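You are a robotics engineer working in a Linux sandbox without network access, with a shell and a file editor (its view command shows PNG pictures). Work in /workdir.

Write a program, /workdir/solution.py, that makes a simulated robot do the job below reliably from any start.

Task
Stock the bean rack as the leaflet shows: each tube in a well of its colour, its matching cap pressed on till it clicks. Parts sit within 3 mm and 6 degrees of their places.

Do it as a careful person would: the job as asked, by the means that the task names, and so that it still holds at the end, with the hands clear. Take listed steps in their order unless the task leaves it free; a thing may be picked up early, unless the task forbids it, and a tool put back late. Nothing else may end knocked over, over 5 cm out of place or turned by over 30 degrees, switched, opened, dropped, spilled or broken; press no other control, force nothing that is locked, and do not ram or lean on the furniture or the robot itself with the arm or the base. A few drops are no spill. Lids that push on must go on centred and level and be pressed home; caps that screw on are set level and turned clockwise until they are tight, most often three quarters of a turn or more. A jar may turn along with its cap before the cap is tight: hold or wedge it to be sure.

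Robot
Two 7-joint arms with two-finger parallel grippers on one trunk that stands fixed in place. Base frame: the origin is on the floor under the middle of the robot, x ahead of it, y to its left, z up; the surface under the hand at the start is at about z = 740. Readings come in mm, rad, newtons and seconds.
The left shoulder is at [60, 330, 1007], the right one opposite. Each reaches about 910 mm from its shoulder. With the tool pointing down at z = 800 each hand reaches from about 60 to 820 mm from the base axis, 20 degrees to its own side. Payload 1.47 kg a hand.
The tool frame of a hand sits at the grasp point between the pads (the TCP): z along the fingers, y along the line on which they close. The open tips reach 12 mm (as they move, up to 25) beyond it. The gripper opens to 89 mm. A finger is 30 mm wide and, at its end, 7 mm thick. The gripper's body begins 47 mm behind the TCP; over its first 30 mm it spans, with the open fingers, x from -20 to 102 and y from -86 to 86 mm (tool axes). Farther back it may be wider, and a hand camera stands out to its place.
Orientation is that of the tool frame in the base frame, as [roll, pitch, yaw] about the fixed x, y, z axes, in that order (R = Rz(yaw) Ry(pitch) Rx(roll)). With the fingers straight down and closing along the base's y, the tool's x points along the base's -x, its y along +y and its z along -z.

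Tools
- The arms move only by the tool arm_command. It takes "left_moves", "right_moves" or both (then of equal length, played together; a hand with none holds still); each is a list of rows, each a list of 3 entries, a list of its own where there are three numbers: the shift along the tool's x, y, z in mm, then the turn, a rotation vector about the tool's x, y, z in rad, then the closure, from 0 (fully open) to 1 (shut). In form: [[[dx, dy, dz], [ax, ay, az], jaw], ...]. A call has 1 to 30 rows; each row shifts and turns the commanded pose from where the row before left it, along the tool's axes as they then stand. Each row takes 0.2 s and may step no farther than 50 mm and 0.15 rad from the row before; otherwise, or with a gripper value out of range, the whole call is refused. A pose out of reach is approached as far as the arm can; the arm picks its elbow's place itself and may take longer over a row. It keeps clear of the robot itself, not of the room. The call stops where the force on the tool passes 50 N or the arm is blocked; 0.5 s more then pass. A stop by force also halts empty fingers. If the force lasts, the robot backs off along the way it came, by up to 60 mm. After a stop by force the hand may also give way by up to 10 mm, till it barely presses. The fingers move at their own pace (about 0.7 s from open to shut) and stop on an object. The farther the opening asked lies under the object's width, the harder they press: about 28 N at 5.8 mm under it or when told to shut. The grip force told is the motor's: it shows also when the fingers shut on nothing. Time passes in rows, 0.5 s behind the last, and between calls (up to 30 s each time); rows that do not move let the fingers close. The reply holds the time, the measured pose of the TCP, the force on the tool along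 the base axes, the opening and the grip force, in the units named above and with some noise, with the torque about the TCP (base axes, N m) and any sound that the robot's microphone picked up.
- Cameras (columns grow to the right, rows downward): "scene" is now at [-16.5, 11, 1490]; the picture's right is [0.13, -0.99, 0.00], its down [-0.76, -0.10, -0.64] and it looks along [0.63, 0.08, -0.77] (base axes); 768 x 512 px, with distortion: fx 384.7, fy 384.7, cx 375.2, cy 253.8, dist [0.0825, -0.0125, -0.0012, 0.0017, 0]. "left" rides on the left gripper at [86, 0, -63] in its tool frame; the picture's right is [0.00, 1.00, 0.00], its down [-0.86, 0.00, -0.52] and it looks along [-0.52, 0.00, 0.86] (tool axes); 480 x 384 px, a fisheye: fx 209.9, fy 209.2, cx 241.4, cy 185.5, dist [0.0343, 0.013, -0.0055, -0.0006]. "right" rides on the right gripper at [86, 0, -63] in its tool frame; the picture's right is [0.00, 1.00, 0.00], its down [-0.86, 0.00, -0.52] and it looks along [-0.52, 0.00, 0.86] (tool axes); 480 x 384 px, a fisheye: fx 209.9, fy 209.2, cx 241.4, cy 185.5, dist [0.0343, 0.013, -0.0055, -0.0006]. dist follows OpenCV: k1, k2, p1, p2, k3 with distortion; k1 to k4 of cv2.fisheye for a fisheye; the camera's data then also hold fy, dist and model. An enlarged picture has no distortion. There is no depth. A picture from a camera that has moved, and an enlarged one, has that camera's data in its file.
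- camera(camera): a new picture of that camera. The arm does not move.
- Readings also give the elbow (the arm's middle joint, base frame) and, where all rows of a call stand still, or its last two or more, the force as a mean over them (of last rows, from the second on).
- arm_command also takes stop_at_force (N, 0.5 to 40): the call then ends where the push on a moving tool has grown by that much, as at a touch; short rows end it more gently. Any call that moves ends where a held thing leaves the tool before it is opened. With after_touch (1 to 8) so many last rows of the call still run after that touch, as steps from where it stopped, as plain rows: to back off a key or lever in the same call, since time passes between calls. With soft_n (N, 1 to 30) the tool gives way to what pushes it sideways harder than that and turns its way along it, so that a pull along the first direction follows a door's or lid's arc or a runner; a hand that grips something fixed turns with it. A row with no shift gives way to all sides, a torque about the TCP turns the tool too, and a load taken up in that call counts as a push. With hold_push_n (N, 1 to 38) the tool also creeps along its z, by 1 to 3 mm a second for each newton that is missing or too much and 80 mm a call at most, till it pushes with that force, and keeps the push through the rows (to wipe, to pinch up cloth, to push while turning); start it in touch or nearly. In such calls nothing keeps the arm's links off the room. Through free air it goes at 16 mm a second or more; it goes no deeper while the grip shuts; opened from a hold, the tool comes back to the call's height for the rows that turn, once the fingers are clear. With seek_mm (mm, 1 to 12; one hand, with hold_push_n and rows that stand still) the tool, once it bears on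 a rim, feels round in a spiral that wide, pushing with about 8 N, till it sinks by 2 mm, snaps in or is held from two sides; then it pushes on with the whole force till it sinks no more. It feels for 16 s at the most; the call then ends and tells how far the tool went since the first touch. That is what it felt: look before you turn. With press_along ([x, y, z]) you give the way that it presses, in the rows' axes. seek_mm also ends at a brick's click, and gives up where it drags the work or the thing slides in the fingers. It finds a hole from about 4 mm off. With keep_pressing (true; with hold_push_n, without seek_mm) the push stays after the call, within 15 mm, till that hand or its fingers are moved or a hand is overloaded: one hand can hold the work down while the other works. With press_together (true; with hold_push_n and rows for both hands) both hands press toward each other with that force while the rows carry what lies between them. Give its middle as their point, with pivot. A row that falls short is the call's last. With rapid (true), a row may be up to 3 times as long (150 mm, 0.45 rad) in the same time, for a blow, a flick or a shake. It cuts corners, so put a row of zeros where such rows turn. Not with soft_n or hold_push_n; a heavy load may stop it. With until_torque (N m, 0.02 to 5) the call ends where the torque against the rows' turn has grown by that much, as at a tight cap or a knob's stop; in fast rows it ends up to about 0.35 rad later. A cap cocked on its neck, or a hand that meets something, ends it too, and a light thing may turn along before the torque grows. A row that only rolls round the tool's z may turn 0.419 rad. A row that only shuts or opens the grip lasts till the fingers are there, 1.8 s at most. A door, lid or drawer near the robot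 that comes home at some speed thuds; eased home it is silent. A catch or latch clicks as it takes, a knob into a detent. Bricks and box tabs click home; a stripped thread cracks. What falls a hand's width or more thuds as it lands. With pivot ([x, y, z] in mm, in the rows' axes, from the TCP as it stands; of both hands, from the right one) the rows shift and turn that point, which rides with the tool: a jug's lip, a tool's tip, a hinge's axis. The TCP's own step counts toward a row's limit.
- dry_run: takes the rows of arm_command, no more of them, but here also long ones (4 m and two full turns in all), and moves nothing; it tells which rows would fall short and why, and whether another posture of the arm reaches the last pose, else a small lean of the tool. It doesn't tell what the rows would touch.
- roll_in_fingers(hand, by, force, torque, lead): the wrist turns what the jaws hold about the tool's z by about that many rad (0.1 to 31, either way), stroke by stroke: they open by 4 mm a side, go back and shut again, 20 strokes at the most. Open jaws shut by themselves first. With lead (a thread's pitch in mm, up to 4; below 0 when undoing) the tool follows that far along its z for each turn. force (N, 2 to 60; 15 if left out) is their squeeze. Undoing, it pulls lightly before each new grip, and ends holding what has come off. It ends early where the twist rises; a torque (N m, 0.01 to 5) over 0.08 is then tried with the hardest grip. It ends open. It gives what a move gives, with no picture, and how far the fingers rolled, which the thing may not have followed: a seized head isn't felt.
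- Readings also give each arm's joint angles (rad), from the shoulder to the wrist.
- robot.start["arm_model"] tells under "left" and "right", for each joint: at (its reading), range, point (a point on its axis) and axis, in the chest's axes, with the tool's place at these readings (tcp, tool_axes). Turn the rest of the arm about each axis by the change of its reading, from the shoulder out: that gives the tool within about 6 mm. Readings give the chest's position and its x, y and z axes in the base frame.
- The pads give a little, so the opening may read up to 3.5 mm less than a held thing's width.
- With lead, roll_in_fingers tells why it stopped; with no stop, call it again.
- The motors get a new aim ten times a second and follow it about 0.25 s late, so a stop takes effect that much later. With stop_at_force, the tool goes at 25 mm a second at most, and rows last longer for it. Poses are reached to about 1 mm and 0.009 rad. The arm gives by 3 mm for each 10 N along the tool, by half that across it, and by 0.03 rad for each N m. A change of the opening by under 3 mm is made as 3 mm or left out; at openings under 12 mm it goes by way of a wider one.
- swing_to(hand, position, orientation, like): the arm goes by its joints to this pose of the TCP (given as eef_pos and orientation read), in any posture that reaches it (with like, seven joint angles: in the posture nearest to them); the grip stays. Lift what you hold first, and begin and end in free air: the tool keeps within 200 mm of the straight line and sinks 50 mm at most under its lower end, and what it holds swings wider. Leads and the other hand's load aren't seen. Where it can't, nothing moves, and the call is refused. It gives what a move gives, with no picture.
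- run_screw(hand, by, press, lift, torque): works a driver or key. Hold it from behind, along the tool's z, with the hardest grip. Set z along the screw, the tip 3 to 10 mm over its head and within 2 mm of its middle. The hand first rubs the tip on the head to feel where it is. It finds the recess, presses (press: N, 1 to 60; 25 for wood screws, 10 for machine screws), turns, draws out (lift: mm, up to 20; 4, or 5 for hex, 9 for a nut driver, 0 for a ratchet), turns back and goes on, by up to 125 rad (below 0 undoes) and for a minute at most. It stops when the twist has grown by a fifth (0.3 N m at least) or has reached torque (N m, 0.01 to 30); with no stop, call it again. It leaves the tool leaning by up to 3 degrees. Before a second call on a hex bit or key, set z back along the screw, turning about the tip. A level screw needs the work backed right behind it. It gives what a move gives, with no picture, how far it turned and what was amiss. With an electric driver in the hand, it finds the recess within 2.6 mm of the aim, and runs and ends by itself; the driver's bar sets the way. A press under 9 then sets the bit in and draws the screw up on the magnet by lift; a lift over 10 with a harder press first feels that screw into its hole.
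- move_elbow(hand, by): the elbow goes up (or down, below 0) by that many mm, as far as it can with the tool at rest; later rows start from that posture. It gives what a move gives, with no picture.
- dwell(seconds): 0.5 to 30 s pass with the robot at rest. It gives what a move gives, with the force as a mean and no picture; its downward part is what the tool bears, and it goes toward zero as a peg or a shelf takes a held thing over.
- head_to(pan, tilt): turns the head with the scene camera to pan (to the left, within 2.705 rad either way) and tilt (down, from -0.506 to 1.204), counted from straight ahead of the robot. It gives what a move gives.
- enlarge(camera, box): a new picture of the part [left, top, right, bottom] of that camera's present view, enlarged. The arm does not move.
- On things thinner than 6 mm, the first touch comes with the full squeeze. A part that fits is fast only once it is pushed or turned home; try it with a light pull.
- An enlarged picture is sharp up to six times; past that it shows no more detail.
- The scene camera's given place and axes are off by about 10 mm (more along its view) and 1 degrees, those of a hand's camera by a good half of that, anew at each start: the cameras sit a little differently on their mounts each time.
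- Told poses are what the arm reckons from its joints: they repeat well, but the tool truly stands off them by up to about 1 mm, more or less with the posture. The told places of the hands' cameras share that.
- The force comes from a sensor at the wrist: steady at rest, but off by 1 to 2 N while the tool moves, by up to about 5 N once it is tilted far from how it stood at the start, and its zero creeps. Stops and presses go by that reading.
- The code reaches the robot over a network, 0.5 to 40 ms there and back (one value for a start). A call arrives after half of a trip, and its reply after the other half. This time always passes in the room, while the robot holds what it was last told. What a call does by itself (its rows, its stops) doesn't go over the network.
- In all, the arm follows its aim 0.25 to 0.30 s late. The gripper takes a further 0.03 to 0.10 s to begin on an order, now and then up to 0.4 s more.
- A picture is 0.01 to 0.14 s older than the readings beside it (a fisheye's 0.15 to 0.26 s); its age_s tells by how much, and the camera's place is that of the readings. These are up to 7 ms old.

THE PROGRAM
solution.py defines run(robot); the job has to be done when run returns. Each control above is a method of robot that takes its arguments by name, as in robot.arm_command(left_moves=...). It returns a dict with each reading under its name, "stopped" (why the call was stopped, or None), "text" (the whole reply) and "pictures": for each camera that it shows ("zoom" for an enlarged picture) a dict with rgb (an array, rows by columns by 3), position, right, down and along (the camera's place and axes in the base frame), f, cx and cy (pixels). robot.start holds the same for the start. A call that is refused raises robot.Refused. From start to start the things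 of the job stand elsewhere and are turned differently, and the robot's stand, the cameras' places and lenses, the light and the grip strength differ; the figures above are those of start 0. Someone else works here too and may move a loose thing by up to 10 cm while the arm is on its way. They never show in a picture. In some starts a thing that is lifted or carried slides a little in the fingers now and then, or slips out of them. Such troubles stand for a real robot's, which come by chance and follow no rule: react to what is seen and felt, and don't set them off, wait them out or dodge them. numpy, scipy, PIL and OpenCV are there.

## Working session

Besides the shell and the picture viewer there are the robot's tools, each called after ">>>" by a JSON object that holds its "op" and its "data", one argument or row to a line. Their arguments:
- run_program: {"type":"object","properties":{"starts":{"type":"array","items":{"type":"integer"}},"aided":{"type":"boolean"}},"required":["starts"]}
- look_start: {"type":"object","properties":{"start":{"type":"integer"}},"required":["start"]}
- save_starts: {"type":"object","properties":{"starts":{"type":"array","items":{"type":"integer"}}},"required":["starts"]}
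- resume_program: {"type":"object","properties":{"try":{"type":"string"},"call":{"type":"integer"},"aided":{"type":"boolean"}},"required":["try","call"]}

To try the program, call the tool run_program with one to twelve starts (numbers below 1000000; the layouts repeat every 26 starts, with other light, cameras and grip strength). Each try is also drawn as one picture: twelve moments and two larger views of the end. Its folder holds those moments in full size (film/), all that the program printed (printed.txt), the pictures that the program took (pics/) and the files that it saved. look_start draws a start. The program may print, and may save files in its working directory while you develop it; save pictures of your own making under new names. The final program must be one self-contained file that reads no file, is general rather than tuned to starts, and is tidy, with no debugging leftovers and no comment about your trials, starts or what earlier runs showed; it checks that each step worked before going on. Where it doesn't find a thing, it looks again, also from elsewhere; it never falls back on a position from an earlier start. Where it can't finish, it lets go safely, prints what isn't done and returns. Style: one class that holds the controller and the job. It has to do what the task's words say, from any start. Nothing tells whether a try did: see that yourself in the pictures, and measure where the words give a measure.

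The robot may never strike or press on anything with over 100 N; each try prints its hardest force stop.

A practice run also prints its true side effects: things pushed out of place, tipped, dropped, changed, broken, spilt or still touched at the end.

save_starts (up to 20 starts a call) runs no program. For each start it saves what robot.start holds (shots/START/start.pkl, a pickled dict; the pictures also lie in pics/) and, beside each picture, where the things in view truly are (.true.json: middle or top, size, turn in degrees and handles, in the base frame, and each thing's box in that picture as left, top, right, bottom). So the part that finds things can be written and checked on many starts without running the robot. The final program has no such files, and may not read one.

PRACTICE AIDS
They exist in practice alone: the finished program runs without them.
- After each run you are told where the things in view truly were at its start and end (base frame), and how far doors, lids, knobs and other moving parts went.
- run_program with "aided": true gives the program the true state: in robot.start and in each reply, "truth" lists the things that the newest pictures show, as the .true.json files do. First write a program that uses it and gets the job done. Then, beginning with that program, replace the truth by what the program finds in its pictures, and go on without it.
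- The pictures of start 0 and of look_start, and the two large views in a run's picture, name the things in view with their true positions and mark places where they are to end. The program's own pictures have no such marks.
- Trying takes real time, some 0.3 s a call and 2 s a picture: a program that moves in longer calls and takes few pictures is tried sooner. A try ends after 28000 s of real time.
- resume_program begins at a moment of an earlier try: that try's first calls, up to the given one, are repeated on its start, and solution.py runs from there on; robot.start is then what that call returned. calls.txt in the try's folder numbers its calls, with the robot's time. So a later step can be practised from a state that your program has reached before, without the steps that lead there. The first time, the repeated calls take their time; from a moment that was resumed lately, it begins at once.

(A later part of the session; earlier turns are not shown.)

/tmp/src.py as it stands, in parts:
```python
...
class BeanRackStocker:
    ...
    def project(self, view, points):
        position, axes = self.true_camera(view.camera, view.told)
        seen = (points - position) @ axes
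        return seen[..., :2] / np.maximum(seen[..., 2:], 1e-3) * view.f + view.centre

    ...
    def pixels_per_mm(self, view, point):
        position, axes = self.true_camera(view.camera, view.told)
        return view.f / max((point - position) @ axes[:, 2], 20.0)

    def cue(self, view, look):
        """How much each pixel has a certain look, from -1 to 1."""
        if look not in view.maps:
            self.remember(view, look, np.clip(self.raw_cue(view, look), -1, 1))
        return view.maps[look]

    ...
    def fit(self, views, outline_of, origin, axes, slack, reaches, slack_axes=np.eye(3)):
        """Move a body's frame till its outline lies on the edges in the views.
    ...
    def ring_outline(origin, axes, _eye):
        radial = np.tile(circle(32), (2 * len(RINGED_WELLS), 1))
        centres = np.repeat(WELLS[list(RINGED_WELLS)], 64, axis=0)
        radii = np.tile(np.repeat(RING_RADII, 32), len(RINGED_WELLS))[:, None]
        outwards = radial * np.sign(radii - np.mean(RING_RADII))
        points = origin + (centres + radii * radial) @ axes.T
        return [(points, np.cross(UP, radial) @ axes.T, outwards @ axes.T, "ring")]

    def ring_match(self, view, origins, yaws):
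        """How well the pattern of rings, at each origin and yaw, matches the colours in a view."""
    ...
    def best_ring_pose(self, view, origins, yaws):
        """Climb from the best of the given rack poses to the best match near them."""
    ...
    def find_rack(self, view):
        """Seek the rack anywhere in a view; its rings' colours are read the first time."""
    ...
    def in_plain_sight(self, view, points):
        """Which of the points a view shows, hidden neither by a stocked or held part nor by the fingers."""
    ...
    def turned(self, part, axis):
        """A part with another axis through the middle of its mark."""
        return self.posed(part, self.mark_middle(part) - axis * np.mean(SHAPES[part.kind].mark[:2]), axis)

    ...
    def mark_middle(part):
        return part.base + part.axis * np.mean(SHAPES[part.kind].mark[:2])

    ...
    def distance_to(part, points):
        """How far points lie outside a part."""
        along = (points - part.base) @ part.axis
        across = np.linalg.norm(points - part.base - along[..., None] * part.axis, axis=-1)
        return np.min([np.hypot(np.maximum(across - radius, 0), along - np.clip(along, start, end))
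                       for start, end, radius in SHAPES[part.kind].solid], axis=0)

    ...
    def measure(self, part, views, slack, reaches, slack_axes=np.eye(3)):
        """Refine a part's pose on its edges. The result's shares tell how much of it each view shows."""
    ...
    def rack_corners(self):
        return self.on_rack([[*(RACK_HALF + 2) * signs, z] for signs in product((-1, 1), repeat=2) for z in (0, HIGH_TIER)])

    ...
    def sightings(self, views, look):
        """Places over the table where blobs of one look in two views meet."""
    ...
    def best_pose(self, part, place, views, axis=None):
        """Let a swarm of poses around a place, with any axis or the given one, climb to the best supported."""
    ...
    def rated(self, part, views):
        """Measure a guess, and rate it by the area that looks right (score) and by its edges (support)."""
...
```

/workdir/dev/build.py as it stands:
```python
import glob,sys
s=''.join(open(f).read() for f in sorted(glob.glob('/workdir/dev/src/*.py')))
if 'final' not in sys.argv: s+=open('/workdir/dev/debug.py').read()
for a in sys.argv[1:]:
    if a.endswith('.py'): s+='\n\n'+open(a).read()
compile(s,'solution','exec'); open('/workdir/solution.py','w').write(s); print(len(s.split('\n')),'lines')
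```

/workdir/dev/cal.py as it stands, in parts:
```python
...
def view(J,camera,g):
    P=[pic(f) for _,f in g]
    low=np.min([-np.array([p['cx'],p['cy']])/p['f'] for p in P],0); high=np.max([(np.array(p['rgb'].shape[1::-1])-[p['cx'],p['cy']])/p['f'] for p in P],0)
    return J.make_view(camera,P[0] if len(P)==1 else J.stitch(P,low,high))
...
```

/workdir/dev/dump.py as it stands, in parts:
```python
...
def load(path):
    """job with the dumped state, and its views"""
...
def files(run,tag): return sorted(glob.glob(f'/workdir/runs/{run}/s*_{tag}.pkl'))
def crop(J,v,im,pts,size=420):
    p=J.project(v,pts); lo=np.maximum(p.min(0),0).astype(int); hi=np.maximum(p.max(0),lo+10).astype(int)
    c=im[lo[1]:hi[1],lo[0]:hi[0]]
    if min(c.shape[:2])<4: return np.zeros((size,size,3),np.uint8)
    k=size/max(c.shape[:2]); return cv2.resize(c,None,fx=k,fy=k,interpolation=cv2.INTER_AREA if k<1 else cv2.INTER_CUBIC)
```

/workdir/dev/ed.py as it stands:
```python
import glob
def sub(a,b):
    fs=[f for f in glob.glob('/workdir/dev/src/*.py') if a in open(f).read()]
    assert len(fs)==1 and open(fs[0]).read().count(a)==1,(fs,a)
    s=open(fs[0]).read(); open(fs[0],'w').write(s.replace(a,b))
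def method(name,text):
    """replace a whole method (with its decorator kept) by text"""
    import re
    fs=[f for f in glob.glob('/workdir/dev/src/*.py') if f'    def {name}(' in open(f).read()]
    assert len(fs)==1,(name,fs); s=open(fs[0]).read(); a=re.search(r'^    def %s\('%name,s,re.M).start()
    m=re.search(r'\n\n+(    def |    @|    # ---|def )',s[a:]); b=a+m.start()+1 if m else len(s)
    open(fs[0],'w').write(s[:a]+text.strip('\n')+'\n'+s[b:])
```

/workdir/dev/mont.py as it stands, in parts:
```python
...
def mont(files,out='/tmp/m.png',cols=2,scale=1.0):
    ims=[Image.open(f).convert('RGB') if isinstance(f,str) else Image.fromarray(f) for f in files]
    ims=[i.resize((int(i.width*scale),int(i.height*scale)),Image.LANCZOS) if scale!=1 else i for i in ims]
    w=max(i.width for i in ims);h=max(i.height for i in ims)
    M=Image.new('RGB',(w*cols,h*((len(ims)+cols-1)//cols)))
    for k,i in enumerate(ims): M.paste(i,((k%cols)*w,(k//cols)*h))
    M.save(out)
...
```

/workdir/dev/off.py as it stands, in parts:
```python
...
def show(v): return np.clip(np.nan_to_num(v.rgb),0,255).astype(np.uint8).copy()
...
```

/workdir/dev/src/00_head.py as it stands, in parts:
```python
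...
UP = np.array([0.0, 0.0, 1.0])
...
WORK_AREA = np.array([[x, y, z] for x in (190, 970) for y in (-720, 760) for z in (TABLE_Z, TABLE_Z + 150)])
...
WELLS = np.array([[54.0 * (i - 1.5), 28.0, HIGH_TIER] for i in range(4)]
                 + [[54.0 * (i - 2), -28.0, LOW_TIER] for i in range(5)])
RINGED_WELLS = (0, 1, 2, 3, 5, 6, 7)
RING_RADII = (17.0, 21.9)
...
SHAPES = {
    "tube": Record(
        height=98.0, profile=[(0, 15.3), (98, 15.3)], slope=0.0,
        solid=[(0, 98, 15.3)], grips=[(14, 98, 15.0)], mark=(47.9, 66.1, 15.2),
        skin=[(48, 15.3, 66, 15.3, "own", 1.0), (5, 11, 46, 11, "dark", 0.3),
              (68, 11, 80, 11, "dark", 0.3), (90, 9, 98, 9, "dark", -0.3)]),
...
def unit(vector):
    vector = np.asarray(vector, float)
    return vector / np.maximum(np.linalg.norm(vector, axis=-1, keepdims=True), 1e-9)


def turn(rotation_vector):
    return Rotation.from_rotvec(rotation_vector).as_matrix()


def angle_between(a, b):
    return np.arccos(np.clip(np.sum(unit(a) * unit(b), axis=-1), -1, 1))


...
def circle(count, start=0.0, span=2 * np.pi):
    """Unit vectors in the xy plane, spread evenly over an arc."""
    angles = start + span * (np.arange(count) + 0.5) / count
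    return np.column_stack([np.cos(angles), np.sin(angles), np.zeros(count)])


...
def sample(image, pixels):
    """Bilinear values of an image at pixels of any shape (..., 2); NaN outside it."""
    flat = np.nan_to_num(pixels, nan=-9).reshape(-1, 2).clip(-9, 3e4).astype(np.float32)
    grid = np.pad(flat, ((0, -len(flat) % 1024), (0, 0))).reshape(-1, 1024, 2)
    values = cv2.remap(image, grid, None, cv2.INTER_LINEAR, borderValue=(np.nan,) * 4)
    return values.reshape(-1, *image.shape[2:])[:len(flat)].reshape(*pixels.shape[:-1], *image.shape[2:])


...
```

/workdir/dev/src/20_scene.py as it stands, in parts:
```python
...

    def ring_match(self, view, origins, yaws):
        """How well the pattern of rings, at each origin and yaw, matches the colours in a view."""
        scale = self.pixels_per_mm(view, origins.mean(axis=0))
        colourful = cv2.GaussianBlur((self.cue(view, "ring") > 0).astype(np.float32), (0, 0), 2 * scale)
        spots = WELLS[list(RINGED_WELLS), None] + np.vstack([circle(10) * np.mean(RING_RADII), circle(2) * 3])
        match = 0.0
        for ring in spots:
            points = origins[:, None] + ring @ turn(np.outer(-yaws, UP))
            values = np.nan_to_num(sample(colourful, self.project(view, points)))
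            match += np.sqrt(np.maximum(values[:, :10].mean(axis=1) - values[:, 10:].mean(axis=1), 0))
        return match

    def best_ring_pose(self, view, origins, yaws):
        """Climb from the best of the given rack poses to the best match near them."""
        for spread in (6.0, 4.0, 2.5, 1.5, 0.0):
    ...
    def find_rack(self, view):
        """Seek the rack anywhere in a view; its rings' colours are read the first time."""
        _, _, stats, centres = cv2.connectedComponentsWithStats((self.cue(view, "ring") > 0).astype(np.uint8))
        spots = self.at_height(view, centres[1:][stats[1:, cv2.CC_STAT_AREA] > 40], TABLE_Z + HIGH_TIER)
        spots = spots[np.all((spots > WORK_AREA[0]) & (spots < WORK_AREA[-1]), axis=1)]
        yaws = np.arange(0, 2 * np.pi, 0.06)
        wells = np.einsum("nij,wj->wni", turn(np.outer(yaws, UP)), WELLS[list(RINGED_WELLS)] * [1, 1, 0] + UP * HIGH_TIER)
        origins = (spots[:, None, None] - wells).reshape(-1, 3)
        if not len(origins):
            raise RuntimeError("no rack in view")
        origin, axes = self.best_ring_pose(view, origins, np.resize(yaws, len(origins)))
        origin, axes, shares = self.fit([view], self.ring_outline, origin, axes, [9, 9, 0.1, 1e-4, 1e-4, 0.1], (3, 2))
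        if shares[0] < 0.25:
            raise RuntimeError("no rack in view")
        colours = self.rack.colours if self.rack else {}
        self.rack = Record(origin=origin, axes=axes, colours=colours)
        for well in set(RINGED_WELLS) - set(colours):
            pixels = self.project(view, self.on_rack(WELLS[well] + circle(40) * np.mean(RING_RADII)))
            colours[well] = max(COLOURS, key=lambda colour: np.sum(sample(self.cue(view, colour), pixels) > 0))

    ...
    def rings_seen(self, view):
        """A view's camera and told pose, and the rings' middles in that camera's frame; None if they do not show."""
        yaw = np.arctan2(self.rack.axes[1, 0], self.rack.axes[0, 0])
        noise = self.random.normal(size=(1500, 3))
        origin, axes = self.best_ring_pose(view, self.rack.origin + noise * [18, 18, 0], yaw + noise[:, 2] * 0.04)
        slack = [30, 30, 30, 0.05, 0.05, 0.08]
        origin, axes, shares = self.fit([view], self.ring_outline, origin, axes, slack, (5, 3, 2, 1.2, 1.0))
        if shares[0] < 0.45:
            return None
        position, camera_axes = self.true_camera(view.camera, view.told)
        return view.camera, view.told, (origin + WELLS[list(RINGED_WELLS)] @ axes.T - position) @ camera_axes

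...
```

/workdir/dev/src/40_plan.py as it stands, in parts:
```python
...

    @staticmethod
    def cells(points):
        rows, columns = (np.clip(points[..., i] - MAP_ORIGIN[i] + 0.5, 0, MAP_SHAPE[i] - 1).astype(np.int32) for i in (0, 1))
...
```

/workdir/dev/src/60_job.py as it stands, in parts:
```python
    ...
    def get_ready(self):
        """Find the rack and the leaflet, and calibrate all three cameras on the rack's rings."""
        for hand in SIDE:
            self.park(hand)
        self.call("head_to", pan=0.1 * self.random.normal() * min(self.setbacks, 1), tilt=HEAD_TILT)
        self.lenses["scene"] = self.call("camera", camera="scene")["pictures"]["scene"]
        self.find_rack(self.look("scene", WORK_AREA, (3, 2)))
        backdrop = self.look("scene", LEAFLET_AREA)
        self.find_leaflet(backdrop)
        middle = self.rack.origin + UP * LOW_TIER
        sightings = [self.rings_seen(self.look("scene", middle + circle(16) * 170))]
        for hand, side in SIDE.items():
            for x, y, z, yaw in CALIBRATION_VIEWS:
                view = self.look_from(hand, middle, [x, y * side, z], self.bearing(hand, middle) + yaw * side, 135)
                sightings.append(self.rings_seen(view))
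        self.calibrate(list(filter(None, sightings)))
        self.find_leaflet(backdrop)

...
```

```bash
cd /workdir/dev && cat > t23.py <<'EOF'
from dump import *
cases=[('/workdir/runs/014_start6/s1167_inspect.pkl',None),(files('014_start30','flip')[4],None),(files('014_start6','survey')[0],slice(2,4)),('/workdir/runs/014_start6/s1219_inspect.pkl',None)]
for f,sl in cases:
    J,V=load(f); V=V[sl] if sl else V
    p=J.rated([p for p in J.loose if p.kind=='funnel'][0],V)
    print(f[-28:],p.base,p.axis,p.shares,round(p.score))
    pl=min(J.sightings(V,'grey'),key=lambda s:J.distance_to(p,s))
    F=Record(kind='funnel',colour=None)
    G=[J.best_pose(F,pl,V,a) for a in [None,None,UP,-UP,*unit(circle(8)+UP*0.263)]]
    for g in sorted(G,key=lambda g:-g.score)[:5]:
        r=J.rated(g,V); w=J.rated(J.measure(g,V,[6,6,6,.3,.3,.3],(7,5,4)),V)
        print('   ',round(g.score),(J.mark_middle(g)-J.mark_middle(p)).round(),round(np.degrees(angle_between(g.axis,p.axis))),'rated',r.shares,(r.base-p.base).round(),'wide',w.shares,(w.base-p.base).round(),round(w.score))
EOF
python3 t23.py
```

```text
014_start6/s1167_inspect.pkl [ 489.01 -200.23  754.51] [-0.97  0.03  0.25] [0.85 0.58] 606
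    431 [15. -3. -0.] 106 rated [0.05 0.11] [-27.  -1.  56.] wide [0.07 0.2 ] [-20. -11.  47.] 105
    352 [18. -1. -0.] 115 rated [0.06 0.13] [-37.  -9.  54.] wide [0.12 0.22] [-35.  -7.  48.] 147
    235 [  4. -11.   1.] 24 rated [0.42 0.41] [0. 0. 0.] wide [0.84 0.58] [ 0.  0. -0.] 606
    174 [ 2. 14.  1.] 20 rated [0.34 0.34] [-1. -0.  0.] wide [0.84 0.58] [ 0.  0. -0.] 606
    67 [38.  3. -2.] 142 rated [0.21 0.2 ] [-49.  -8.   0.] wide [0.2  0.34] [-50. -11.   0.] -23
s/014_start30/s0295_flip.pkl [338.41  82.87 754.51] [0.01 0.97 0.25] [0.41 0.48] 56
    372 [ 17. -11. -11.] 107 rated [0.13 0.03] [16. 34. 41.] wide [0.03 0.07] [15. 28. 41.] 0
    324 [ 19. -16. -22.] 111 rated [0.09 0.15] [18. 25. 31.] wide [0.16 0.08] [16. 28. 31.] 0
    0 [ 17. -17. -26.] 105 rated [0.15 0.12] [17. 26. 31.] wide [0.13 0.17] [16. 24. 31.] 0
    -25 [12. -4. -2.] 21 rated [0.44 0.73] [ 2. -1.  0.] wide [0.52 0.75] [ 1. -1. -0.] 138
    -167 [-6. -1. -1.] 23 rated [0.33 0.19] [15.  3. -0.] wide [0.52 0.75] [ 1. -1. -0.] 138
/014_start6/s0099_survey.pkl [ 488.   -200.04  754.51] [-0.97  0.03  0.25] [0.89 0.83] 742
    945 [ 1.  2. -1.] 7 rated [0.89 0.83] [ 0.  0. -0.] wide [0.89 0.83] [-0. -0. -0.] 742
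    913 [ 2.  3. -3.] 10 rated [0.89 0.83] [0. 0. 0.] wide [0.89 0.83] [-0. -0. -0.] 742
    646 [ 3. 12. -2.] 20 rated [0.35 0.35] [ 1. -3.  0.] wide [0.9  0.83] [0. 0. 0.] 742
    485 [  2. -12.   0.] 24 rated [0.3  0.37] [-1.  5.  0.] wide [0.9  0.67] [-0. -2.  0.] 651
    303 [ 43. -11.  -2.] 144 rated [0.26 0.33] [-40.   8.   0.] wide [0.24 0.27] [-39.   8.   0.] 276
014_start6/s1219_inspect.pkl [ 488.73 -200.3   754.51] [-0.97  0.04  0.25] [0.69 0.87] 699
    798 [-3. -1. -4.] 20 rated [0.41 0.16] [-2.  5. 14.] wide [0.69 0.87] [-0.  0.  0.] 699
    783 [-1.  2. -3.] 18 rated [0.35 0.32] [ 0. -0. 10.] wide [0.69 0.87] [-0. -0.  0.] 699
    428 [-2. 13.  1.] 20 rated [0.32 0.2 ] [-2.  1.  0.] wide [0.67 0.87] [-0. -0.  0.] 699
    374 [  0. -12.   1.] 24 rated [0.35 0.24] [-3.  6.  0.] wide [0.69 0.87] [-0.  0.  0.] 699
    273 [36.  6.  5.] 142 rated [0.25 0.24] [-48. -11.   0.] wide [0.28 0.36] [-50. -12.   9.] 406
```

```bash
cd /workdir/dev && python3 - <<'EOF'
from ed import *
method('part_at','''
    def part_at(self, kinds, colour, place, views):
        """The part that best explains what the views show at a place, or None."""
        guesses = [self.best_pose(Record(kind=kind, colour=colour), place, views, axis) for kind in kinds for axis in (None, UP)]
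        best = max(guesses, key=lambda guess: guess.score)
        guesses = [guess for guess in guesses if guess.kind == best.kind and guess.score > max(0.5 * best.score, 100)]
        if not guesses:
            return None
        if best.kind == "cap":
            guesses = [self.turned(guess, guess.axis * np.sign(guess.axis[2] + 1e-9)) for guess in guesses]
            guesses += [self.turned(best, axis) for axis in unit(UP + 0.5 * circle(5))]
        if best.kind == "funnel":
            fallen = [self.best_pose(best, place, views, axis) for axis in (-UP, *unit(circle(10) + UP * SHAPES["funnel"].slope))]
            guesses += [self.measure(guess, views, [6, 6, 6, 0.3, 0.3, 0.3], (7, 5, 4))
                        for guess in sorted(fallen, key=lambda guess: -guess.score)[:4]]
        part = max((self.rated(guess, views) for guess in guesses), key=lambda guess: guess.shares.sum())
        return part if part.support > 0.45 and part.score > 100 else None
''')
EOF
python3 t22.py; cat t11.py; time python3 t11.py funnel | tail -20
```

```text
014_start6/s1167_inspect.pkl [ 489.01 -200.23  754.51] [-0.97  0.03  0.25] [0.85 0.58] 606 -> [(array([ 489.01, -200.23,  754.51]), array([-0.97,  0.03,  0.25]), array([0.84, 0.58]), 606)] 2.0
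014_start6/s1167_inspect.pkl [ 489.01 -200.23  754.51] [-0.97  0.03  0.25] [0.85 0.58] 606 -> [(array([ 489.01, -200.23,  754.51]), array([-0.97,  0.03,  0.25]), array([0.84, 0.58]), 606)] 1.9
014_start6/s1167_inspect.pkl [ 489.01 -200.23  754.51] [-0.97  0.03  0.25] [0.85 0.58] 606 -> [(array([ 489.01, -200.23,  754.51]), array([-0.97,  0.03,  0.25]), array([0.84, 0.58]), 606)] 2.0
s/014_start30/s0295_flip.pkl [338.41  82.87 754.51] [0.01 0.97 0.25] [0.41 0.48] 56 -> [(array([339.8 ,  81.93, 754.51]), array([0.02, 0.97, 0.25]), array([0.52, 0.75]), 138)] 2.2
s/014_start30/s0295_flip.pkl [338.41  82.87 754.51] [0.01 0.97 0.25] [0.41 0.48] 56 -> [(array([339.8 ,  81.93, 754.51]), array([0.02, 0.97, 0.25]), array([0.52, 0.75]), 138)] 1.7
s/014_start30/s0295_flip.pkl [338.41  82.87 754.51] [0.01 0.97 0.25] [0.41 0.48] 56 -> [(array([339.8 ,  81.93, 754.51]), array([0.02, 0.97, 0.25]), array([0.52, 0.75]), 138)] 1.7
/014_start6/s0099_survey.pkl [ 488.   -200.04  754.51] [-0.97  0.03  0.25] [0.89 0.83] 742 -> [(array([ 488.  , -200.04,  754.51]), array([-0.97,  0.03,  0.25]), array([0.89, 0.83]), 742)] 3.5
/014_start6/s0099_survey.pkl [ 488.   -200.04  754.51] [-0.97  0.03  0.25] [0.89 0.83] 742 -> [(array([ 488.  , -200.04,  754.51]), array([-0.97,  0.03,  0.25]), array([0.89, 0.83]), 742)] 3.6
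/014_start6/s0099_survey.pkl [ 488.   -200.04  754.51] [-0.97  0.03  0.25] [0.89 0.83] 742 -> [(array([ 488.  , -200.04,  754.51]), array([-0.97,  0.03,  0.25]), array([0.89, 0.83]), 742)] 3.6
014_start6/s1167_inspect.pkl [ 489.01 -200.23  754.51] [-0.97  0.03  0.25] [0.85 0.58] 606 -> [(array([ 489.01, -200.23,  754.51]), array([-0.97,  0.03,  0.25]), array([0.84, 0.58]), 606)] 1.9
014_start6/s1167_inspect.pkl [ 489.01 -200.23  754.51] [-0.97  0.03  0.25] [0.85 0.58] 606 -> [(array([ 489.01, -200.23,  754.51]), array([-0.97,  0.03,  0.25]), array([0.84, 0.58]), 606)] 1.9
014_start6/s1167_inspect.pkl [ 489.01 -200.23  754.51] [-0.97  0.03  0.25] [0.85 0.58] 606 -> [(array([ 489.01, -200.23,  754.51]), array([-0.97,  0.03,  0.25]), array([0.84, 0.58]), 606)] 1.9
014_start6/s1219_inspect.pkl [ 488.73 -200.3   754.51] [-0.97  0.04  0.25] [0.69 0.87] 699 -> [(array([ 488.72, -200.3 ,  754.51]), array([-0.97,  0.04,  0.25]), array([0.69, 0.87]), 699)] 2.3
014_start6/s1219_inspect.pkl [ 488.73 -200.3   754.51] [-0.97  0.04  0.25] [0.69 0.87] 699 -> [(array([ 488.72, -200.3 ,  754.51]), array([-0.97,  0.04,  0.25]), array([0.69, 0.87]), 699)] 2.2
014_start6/s1219_inspect.pkl [ 488.73 -200.3   754.51] [-0.97  0.04  0.25] [0.69 0.87] 699 -> [(array([ 488.72, -200.3 ,  754.51]), array([-0.97,  0.04,  0.25]), array([0.69, 0.87]), 699)] 2.4
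014_start6/s1253_inspect.pkl [419.44 -78.73 740.  ] [0. 0. 1.] [0.8  0.93] 1945 -> [(array([419.44, -78.73, 740.  ]), array([0., 0., 1.]), array([0.8 , 0.93]), 1945)] 1.1
014_start6/s1253_inspect.pkl [419.44 -78.73 740.  ] [0. 0. 1.] [0.8  0.93] 1945 -> [(array([419.44, -78.73, 740.  ]), array([0., 0., 1.]), array([0.8 , 0.93]), 1945)] 1.1
014_start6/s1253_inspect.pkl [419.44 -78.73 740.  ] [0. 0. 1.] [0.8  0.93] 1945 -> [(array([419.44, -78.73, 740.  ]), array([0., 0., 1.]), array([0.8 , 0.93]), 1945)] 1.1
# re-detect from scratch in stored views and compare with the logged result
from dump import *
import re
def old(path):
    J,V=load(path)
    for v in V: v.rgb=cv2.GaussianBlur(v.rgb,(0,0),0.6)
    return J,V
if __name__=='__main__':
  kinds=sys.argv[1].split(',')
  jobs=[(f,slice(-2,None)) for f in files('01[123]_start*','inspect')]+[(files(r,'survey')[0],slice(2,4)) for r in ['012_start0','012_start7','012_start11','013_start3','013_start30','013_start9','011_start4']]+[(files('013_start9','fail')[0],slice(2,4))]
  for f,sl in jobs:
    st=pickle.load(open(f,'rb'))[0]; n=int(f.split('/s')[-1][:4])
    if 'inspect' in f:
        l=[l for l in open(os.path.dirname(f)+'/out.txt') if l.startswith('%4d '%n) and ' inspect ' in l][0]
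        if not any(k in l for k in kinds): continue
    J,V=old(f); V=V[sl]; was=[p for p in J.loose if all(J.shows(v,J.mark_middle(p)) for v in V)]; J.loose=[]
    t=time.time(); J.find_parts(V); t=time.time()-t
    for p in J.loose:
        w=[q for q in was if J.name(q)==J.name(p) and np.linalg.norm(J.mark_middle(q)-J.mark_middle(p))<15]
        d=np.linalg.norm(w[0].base-p.base) if w else 99
        if p.kind in kinds and p.kind in('mister','funnel') or d>2.5: print(f[14:-4],J.name(p),p.base.round(1),'t%.0f'%np.degrees(angle_between(p.axis,UP)),p.shares,round(p.score),'d %.1f'%d,'%.1fs'%t)
    for q in was:
        if not any(J.name(q)==J.name(p) and np.linalg.norm(J.mark_middle(q)-J.mark_middle(p))<15 for p in J.loose): print(f[14:-4],'LOST',J.name(q),q.base.round())
012_start0/s1569_inspect funnel [419.3 -88.4 740. ] t0 [0.92 0.82] 1126 d 0.7 1.3s
012_start0/s1648_inspect funnel [419.4 -90.8 740. ] t0 [0.83 0.97] 1944 d 0.0 0.8s
012_start0/s1729_inspect funnel [419.  -91.2 740. ] t0 [0.92 0.77] 1281 d 0.9 1.0s
012_start11/s2311_inspect funnel [ 494.  -232.4  740. ] t0 [0.88 0.8 ] 2062 d 0.0 0.7s
012_start7/s1220_inspect funnel [ 524.1 -155.6  750. ] t0 [0.84 0.86] 2042 d 0.1 4.0s
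013_start9/s0129_inspect funnel [389.6  10.8 740. ] t0 [0.95 0.86] 2005 d 0.1 1.3s
013_start9/s0159_inspect funnel [389.9  10.5 740. ] t0 [0.99 0.87] 1970 d 0.0 1.1s
012_start0/s0099_survey red cap [ 539.5 -331.2  750. ] t0 [0.99 0.79] 1449 d 4.3 4.4s
012_start0/s0099_survey green cap [ 610.6 -371.6  748.7] t29 [0.55 0.92] 1528 d 3.6 4.4s
012_start0/s0099_survey funnel [ 586.2 -261.8  750. ] t0 [0.49 0.7 ] 1483 d 1.3 4.4s
012_start7/s0099_survey funnel [ 523.8 -155.4  750. ] t0 [0.64 0.71] 2062 d 0.0 3.6s
012_start11/s0099_survey funnel [ 493.7 -230.8  740. ] t0 [0.49 0.63] 1993 d 0.2 3.9s
013_start3/s0099_survey funnel [ 559.4 -247.2  740. ] t0 [0.9  0.69] 1937 d 0.1 3.7s
013_start30/s0099_survey green cap [ 588.8 -443.9  750. ] t0 [0.97 0.79] 1551 d 4.2 4.9s
013_start30/s0099_survey red cap [ 520.2 -475.3  748.2] t27 [0.92 0.83] 1405 d 4.3 4.9s
013_start30/s0099_survey red cap [ 681.4 -373.2  750. ] t0 [0.97 0.9 ] 1272 d 4.1 4.9s
013_start30/s0099_survey funnel [ 452.  -345.2  740. ] t0 [0.59 0.85] 1522 d 1.4 4.9s
013_start9/s0099_survey funnel [ 591.1 -294.8  750. ] t0 [0.64 0.66] 2081 d 0.1 5.5s
011_start4/s0099_survey funnel [ 451.2 -344.3  740. ] t0 [0.67 0.79] 1874 d 0.1 5.5s
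013_start9/s0188_fail funnel [383.7  16.1 740. ] t0 [0.99 0.88] 1941 d 99.0 0.8s
real	0m50.705s
user	0m50.273s
sys	0m0.483s
```

```bash
cd /workdir/dev && cat > t24.py <<'EOF'
from dump import *
for f in files('014_start*','overview'):
    J,V=load(f)
    if not J.stocked: continue
    o,a=J.rack.origin.copy(),J.rack.axes.copy()
    v=[v for v in V if v.rgb.shape[1]>1000][:1] or V[:1]
    try:
        t=time.time(); J.find_rack(v[0]); print(f[14:],len(J.stocked),v[0].rgb.shape,(J.rack.origin-o).round(1),np.degrees(Rotation.from_matrix(J.rack.axes@a.T).magnitude()).round(1),round(time.time()-t,1))
    except Exception as e: print(f[14:],len(J.stocked),'ERR',e)
EOF
python3 t24.py; python3 build.py; du -sh /workdir/runs; df -h /workdir | tail -1
```

```text
014_start11/s0375_overview.pkl 4 (990, 2263, 3) [ 0.2 -0.  -0. ] 0.1 0.3
014_start11/s0394_overview.pkl 4 (990, 2263, 3) [-0.  0. -0.] 0.1 0.2
014_start11/s1424_overview.pkl 14 (990, 2263, 3) [-0.1 -0.1 -0. ] 0.1 0.2
014_start12/s0191_overview.pkl 1 (988, 2260, 3) [ 0. -0.  0.] 0.0 0.2
014_start12/s1150_overview.pkl 11 (988, 2260, 3) [0. 0. 0.] 0.0 0.2
014_start12/s1206_overview.pkl 11 (988, 2260, 3) [0.1 0.  0. ] 0.0 0.2
014_start12/s1262_overview.pkl 11 (988, 2260, 3) [0.1 0.  0. ] 0.0 0.2
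014_start12/s1318_overview.pkl 11 (988, 2260, 3) [0. 0. 0.] 0.0 0.2
014_start12/s1374_overview.pkl 11 (988, 2260, 3) [0.1 0.  0. ] 0.0 0.2
014_start3/s0578_overview.pkl 5 (997, 2215, 3) [-0.  0. -0.] 0.1 0.2
014_start3/s1021_overview.pkl 10 (997, 2215, 3) [ 0.  -0.1 -0. ] 0.0 0.2
014_start6/s0762_overview.pkl 10 ERR no rack in view
014_start6/s0779_overview.pkl 10 ERR no rack in view
014_start6/s1182_overview.pkl 15 ERR no rack in view
014_start9/s0716_overview.pkl 9 ERR no rack in view
014_start9/s0751_overview.pkl 9 ERR no rack in view
014_start9/s0786_overview.pkl 9 ERR no rack in view
014_start9/s0821_overview.pkl 9 ERR no rack in view
014_start9/s0856_overview.pkl 9 ERR no rack in view
014_start9/s0971_overview.pkl 10 ERR no rack in view
014_start9/s1265_overview.pkl 14 ERR no rack in view
014_start9/s1300_overview.pkl 14 ERR no rack in view
014_start9/s1335_overview.pkl 14 ERR no rack in view
014_start9/s1370_overview.pkl 14 ERR no rack in view
014_start9/s1405_overview.pkl 14 ERR no rack in view
1879 lines
2.4G	/workdir/runs
/dev/vda        252G  3.8G   78G   5% /
```

```bash
cd /workdir/dev && cat > t25.py <<'EOF'
from dump import *
ims=[]
for f in ['014_start6/s0762','014_start6/s1182','014_start9/s0716','014_start9/s1405']:
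    J,V=load('/workdir/runs/'+f+'_overview.pkl'); v=V[0]
    o,a=J.rack.origin.copy(),J.rack.axes.copy(); yaw=np.arctan2(a[1,0],a[0,0])
    old=J.best_ring_pose
    def brp(*x):
        r=old(*x); y=np.arctan2(r[1][1,0],r[1][0,0]); print(f,'found',r[0]-o,np.degrees(y-yaw).round(),J.ring_match(v,r[0][None],np.array([y])),'true',J.ring_match(v,o[None],np.array([yaw]))); return r
    J.best_ring_pose=brp
    try: J.find_rack(v)
    except Exception as e: print(e)
    print(J.fit([v],J.ring_outline,o,a,[9,9,.1,1e-4,1e-4,.1],(3,2))[2], J.in_plain_sight(v,J.ring_outline(o,a,None)[0][0]).mean())
    ims.append(crop(J,v,show(v),np.vstack([J.rack_corners(),J.rack_corners()+UP*90]),500))
mont(ims,cols=2)
EOF
python3 t25.py
```

```text
014_start6/s0762 found [ 26.29 -24.2    0.  ] -1.0 [4.69] true [3.25]
no rack in view
[0.55] 0.47767857142857145
014_start6/s1182 found [ 25.52 -23.79   0.  ] -0.0 [4.7] true [1.74]
no rack in view
[0.46] 0.375
014_start9/s0716 found [70.38 24.62  0.  ] -1.0 [4.21] true [3.59]
no rack in view
[0.61] 0.49330357142857145
014_start9/s1405 found [ 21.97 -27.56   0.  ] -0.0 [4.71] true [2.84]
no rack in view
[0.47] 0.38169642857142855
```

View /tmp/m.png

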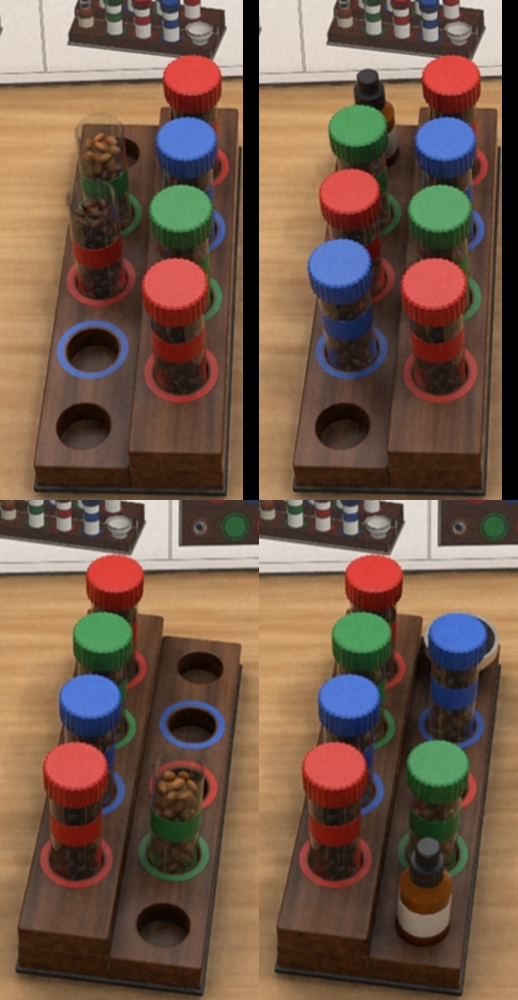

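```bash
cd /workdir/dev && python3 - <<'EOF'
from ed import *
method('ring_match','''
    def ring_match(self, view, origins, yaws):
        """How well the pattern of rings and stocked caps, at each origin and yaw, matches the colours in a view."""
        blur, match = 2 * self.pixels_per_mm(view, origins.mean(axis=0)), 0.0
        for well in RINGED_WELLS:
            look = self.rack.colours[well] if self.rack else "ring"
            spots = WELLS[well] + np.vstack([circle(10) * np.mean(RING_RADII), circle(2) * 3])
            if ("cap", well) in self.stocked:
                spots = self.stocked["cap", well].base + UP * SHAPES["cap"].height + circle(10) * 14
            colourful = cv2.GaussianBlur((self.cue(view, look) > 0).astype(np.float32), (0, 0), blur)
            values = np.nan_to_num(sample(colourful, self.project(view, origins[:, None] + spots @ turn(np.outer(-yaws, UP)))))
            match += np.sqrt(np.maximum(values[:, :10].mean(axis=1) - values[:, 10:].sum(axis=1) / 2, 0))
        return match
''')
sub('''        origins = (spots[:, None, None] - wells).reshape(-1, 3)
        if not len(origins):
            raise RuntimeError("no rack in view")
        origin, axes = self.best_ring_pose(view, origins, np.resize(yaws, len(origins)))
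''','''        origins = (spots[:, None, None] - wells).reshape(-1, 3)
        if not len(origins):
            raise RuntimeError("no rack in view")
        if self.stocked:
            origins = self.rack.origin + self.random.normal(size=(60000, 3)) * [50, 50, 0]
            yaws = self.rack_yaw() + self.random.normal(size=len(origins)) * 0.25
        origin, axes = self.best_ring_pose(view, origins, np.resize(yaws, len(origins)))
''')
sub('''        origin, axes, shares = self.fit([view], self.ring_outline, origin, axes, [9, 9, 0.1, 1e-4, 1e-4, 0.1], (3, 2))''',
'''        origin, axes, shares = self.fit([view], self.ring_outline, origin, axes, [9, 9, 0.1, 1e-4, 1e-4, 0.1], (4, 3, 2))''')
sub('''    @staticmethod
    def ring_outline(''','''    def rack_yaw(self):
        return np.arctan2(self.rack.axes[1, 0], self.rack.axes[0, 0])

    @staticmethod
    def ring_outline(''')
sub('''        yaw = np.arctan2(self.rack.axes[1, 0], self.rack.axes[0, 0])
        noise = self.random.normal(size=(1500, 3))
        origin, axes = self.best_ring_pose(view, self.rack.origin + noise * [18, 18, 0], yaw + noise[:, 2] * 0.04)''',
'''        noise = self.random.normal(size=(1500, 3))
        origin, axes = self.best_ring_pose(view, self.rack.origin + noise * [18, 18, 0], self.rack_yaw() + noise[:, 2] * 0.04)''')
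sub('''        yaw = np.arctan2(self.rack.axes[1, 0], self.rack.axes[0, 0])
        guess = np.concatenate([self.rack.origin[:2], [yaw], *''','''        guess = np.concatenate([self.rack.origin[:2], [self.rack_yaw()], *''')
EOF
cat > t24.py <<'EOF'
from dump import *
rng=np.random.default_rng(0)
for f in files('014_start*','overview'):
    J,V=load(f)
    if not J.rack or not J.stocked and 'start3/' not in f: continue
    o,a=J.rack.origin.copy(),J.rack.axes.copy()
    J.rack.origin=o+np.append(rng.uniform(-70,70,2),0); J.rack.axes=turn(UP*rng.uniform(-.4,.4))@a
    v=[v for v in V if v.rgb.shape[1]>1000][:1] or V[:1]
    try:
        t=time.time(); J.find_rack(v[0]); print(f[14:],len(J.stocked),(J.rack.origin-o).round(1),np.degrees(Rotation.from_matrix(J.rack.axes@a.T).magnitude()).round(1),round(time.time()-t,1))
    except Exception as e: print(f[14:],len(J.stocked),'ERR',e)
EOF
python3 t24.py
```

```text
014_start11/s0375_overview.pkl 4 [ 0.2 -0.  -0. ] 0.1 0.7
014_start11/s0394_overview.pkl 4 [-0.  0. -0.] 0.1 0.7
014_start11/s1424_overview.pkl 14 [-0.1 -0.1  0. ] 0.1 0.6
014_start12/s0191_overview.pkl 1 [ 0. -0.  0.] 0.0 0.7
014_start12/s1150_overview.pkl 11 [0. 0. 0.] 0.0 0.6
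014_start12/s1206_overview.pkl 11 [0.1 0.  0. ] 0.0 0.6
014_start12/s1262_overview.pkl 11 [0.1 0.  0. ] 0.0 0.6
014_start12/s1318_overview.pkl 11 [0. 0. 0.] 0.0 0.6
014_start12/s1374_overview.pkl 11 [0.1 0.  0. ] 0.0 0.6
014_start3/s0074_overview.pkl 0 [-0.1  0.  -0. ] 0.0 0.5
014_start3/s0121_overview.pkl 0 [ 0. -0. -0.] 0.0 0.5
014_start3/s0168_overview.pkl 0 [ 0.  0. -0.] 0.0 0.5
014_start3/s0578_overview.pkl 5 [-0.  0. -0.] 0.1 0.6
014_start3/s1021_overview.pkl 10 [ 0. -0.  0.] 0.0 0.6
014_start6/s0762_overview.pkl 10 [-0. -0. -0.] 0.1 0.6
014_start6/s0779_overview.pkl 10 [ 0. -0.  0.] 0.0 0.7
014_start6/s1182_overview.pkl 15 [ 0. -0.  0.] 0.1 0.6
014_start9/s0716_overview.pkl 9 [-0.1 -0.1 -0. ] 0.0 0.6
014_start9/s0751_overview.pkl 9 [-0.1 -0.  -0. ] 0.0 0.6
014_start9/s0786_overview.pkl 9 [-0.1 -0.1 -0. ] 0.0 0.6
014_start9/s0821_overview.pkl 9 [-0.1 -0.  -0. ] 0.0 0.6
014_start9/s0856_overview.pkl 9 [-0.1 -0.  -0. ] 0.0 0.6
014_start9/s0971_overview.pkl 10 [-0. -0. -0.] 0.0 0.6
014_start9/s1265_overview.pkl 14 [ 0.  -0.1  0. ] 0.0 0.6
014_start9/s1300_overview.pkl 14 [-0.  -0.1  0. ] 0.0 0.6
014_start9/s1335_overview.pkl 14 [-0. -0.  0.] 0.0 0.6
014_start9/s1370_overview.pkl 14 [-0.  -0.1  0. ] 0.0 0.6
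014_start9/s1405_overview.pkl 14 [-0.  -0.1  0. ] 0.0 0.6
```

```bash
cd /workdir/dev && python3 - <<'EOF'
from ed import *
sub('''        self.find_rack(self.look("scene", WORK_AREA, (3, 2)))
''','''        self.rack = self.leaflet = None
        self.find_rack(self.look("scene", WORK_AREA, (3, 2)))
''')
EOF
python3 build.py; rm -rf src_v15; cp -r src src_v15
```

```text
1885 lines
```

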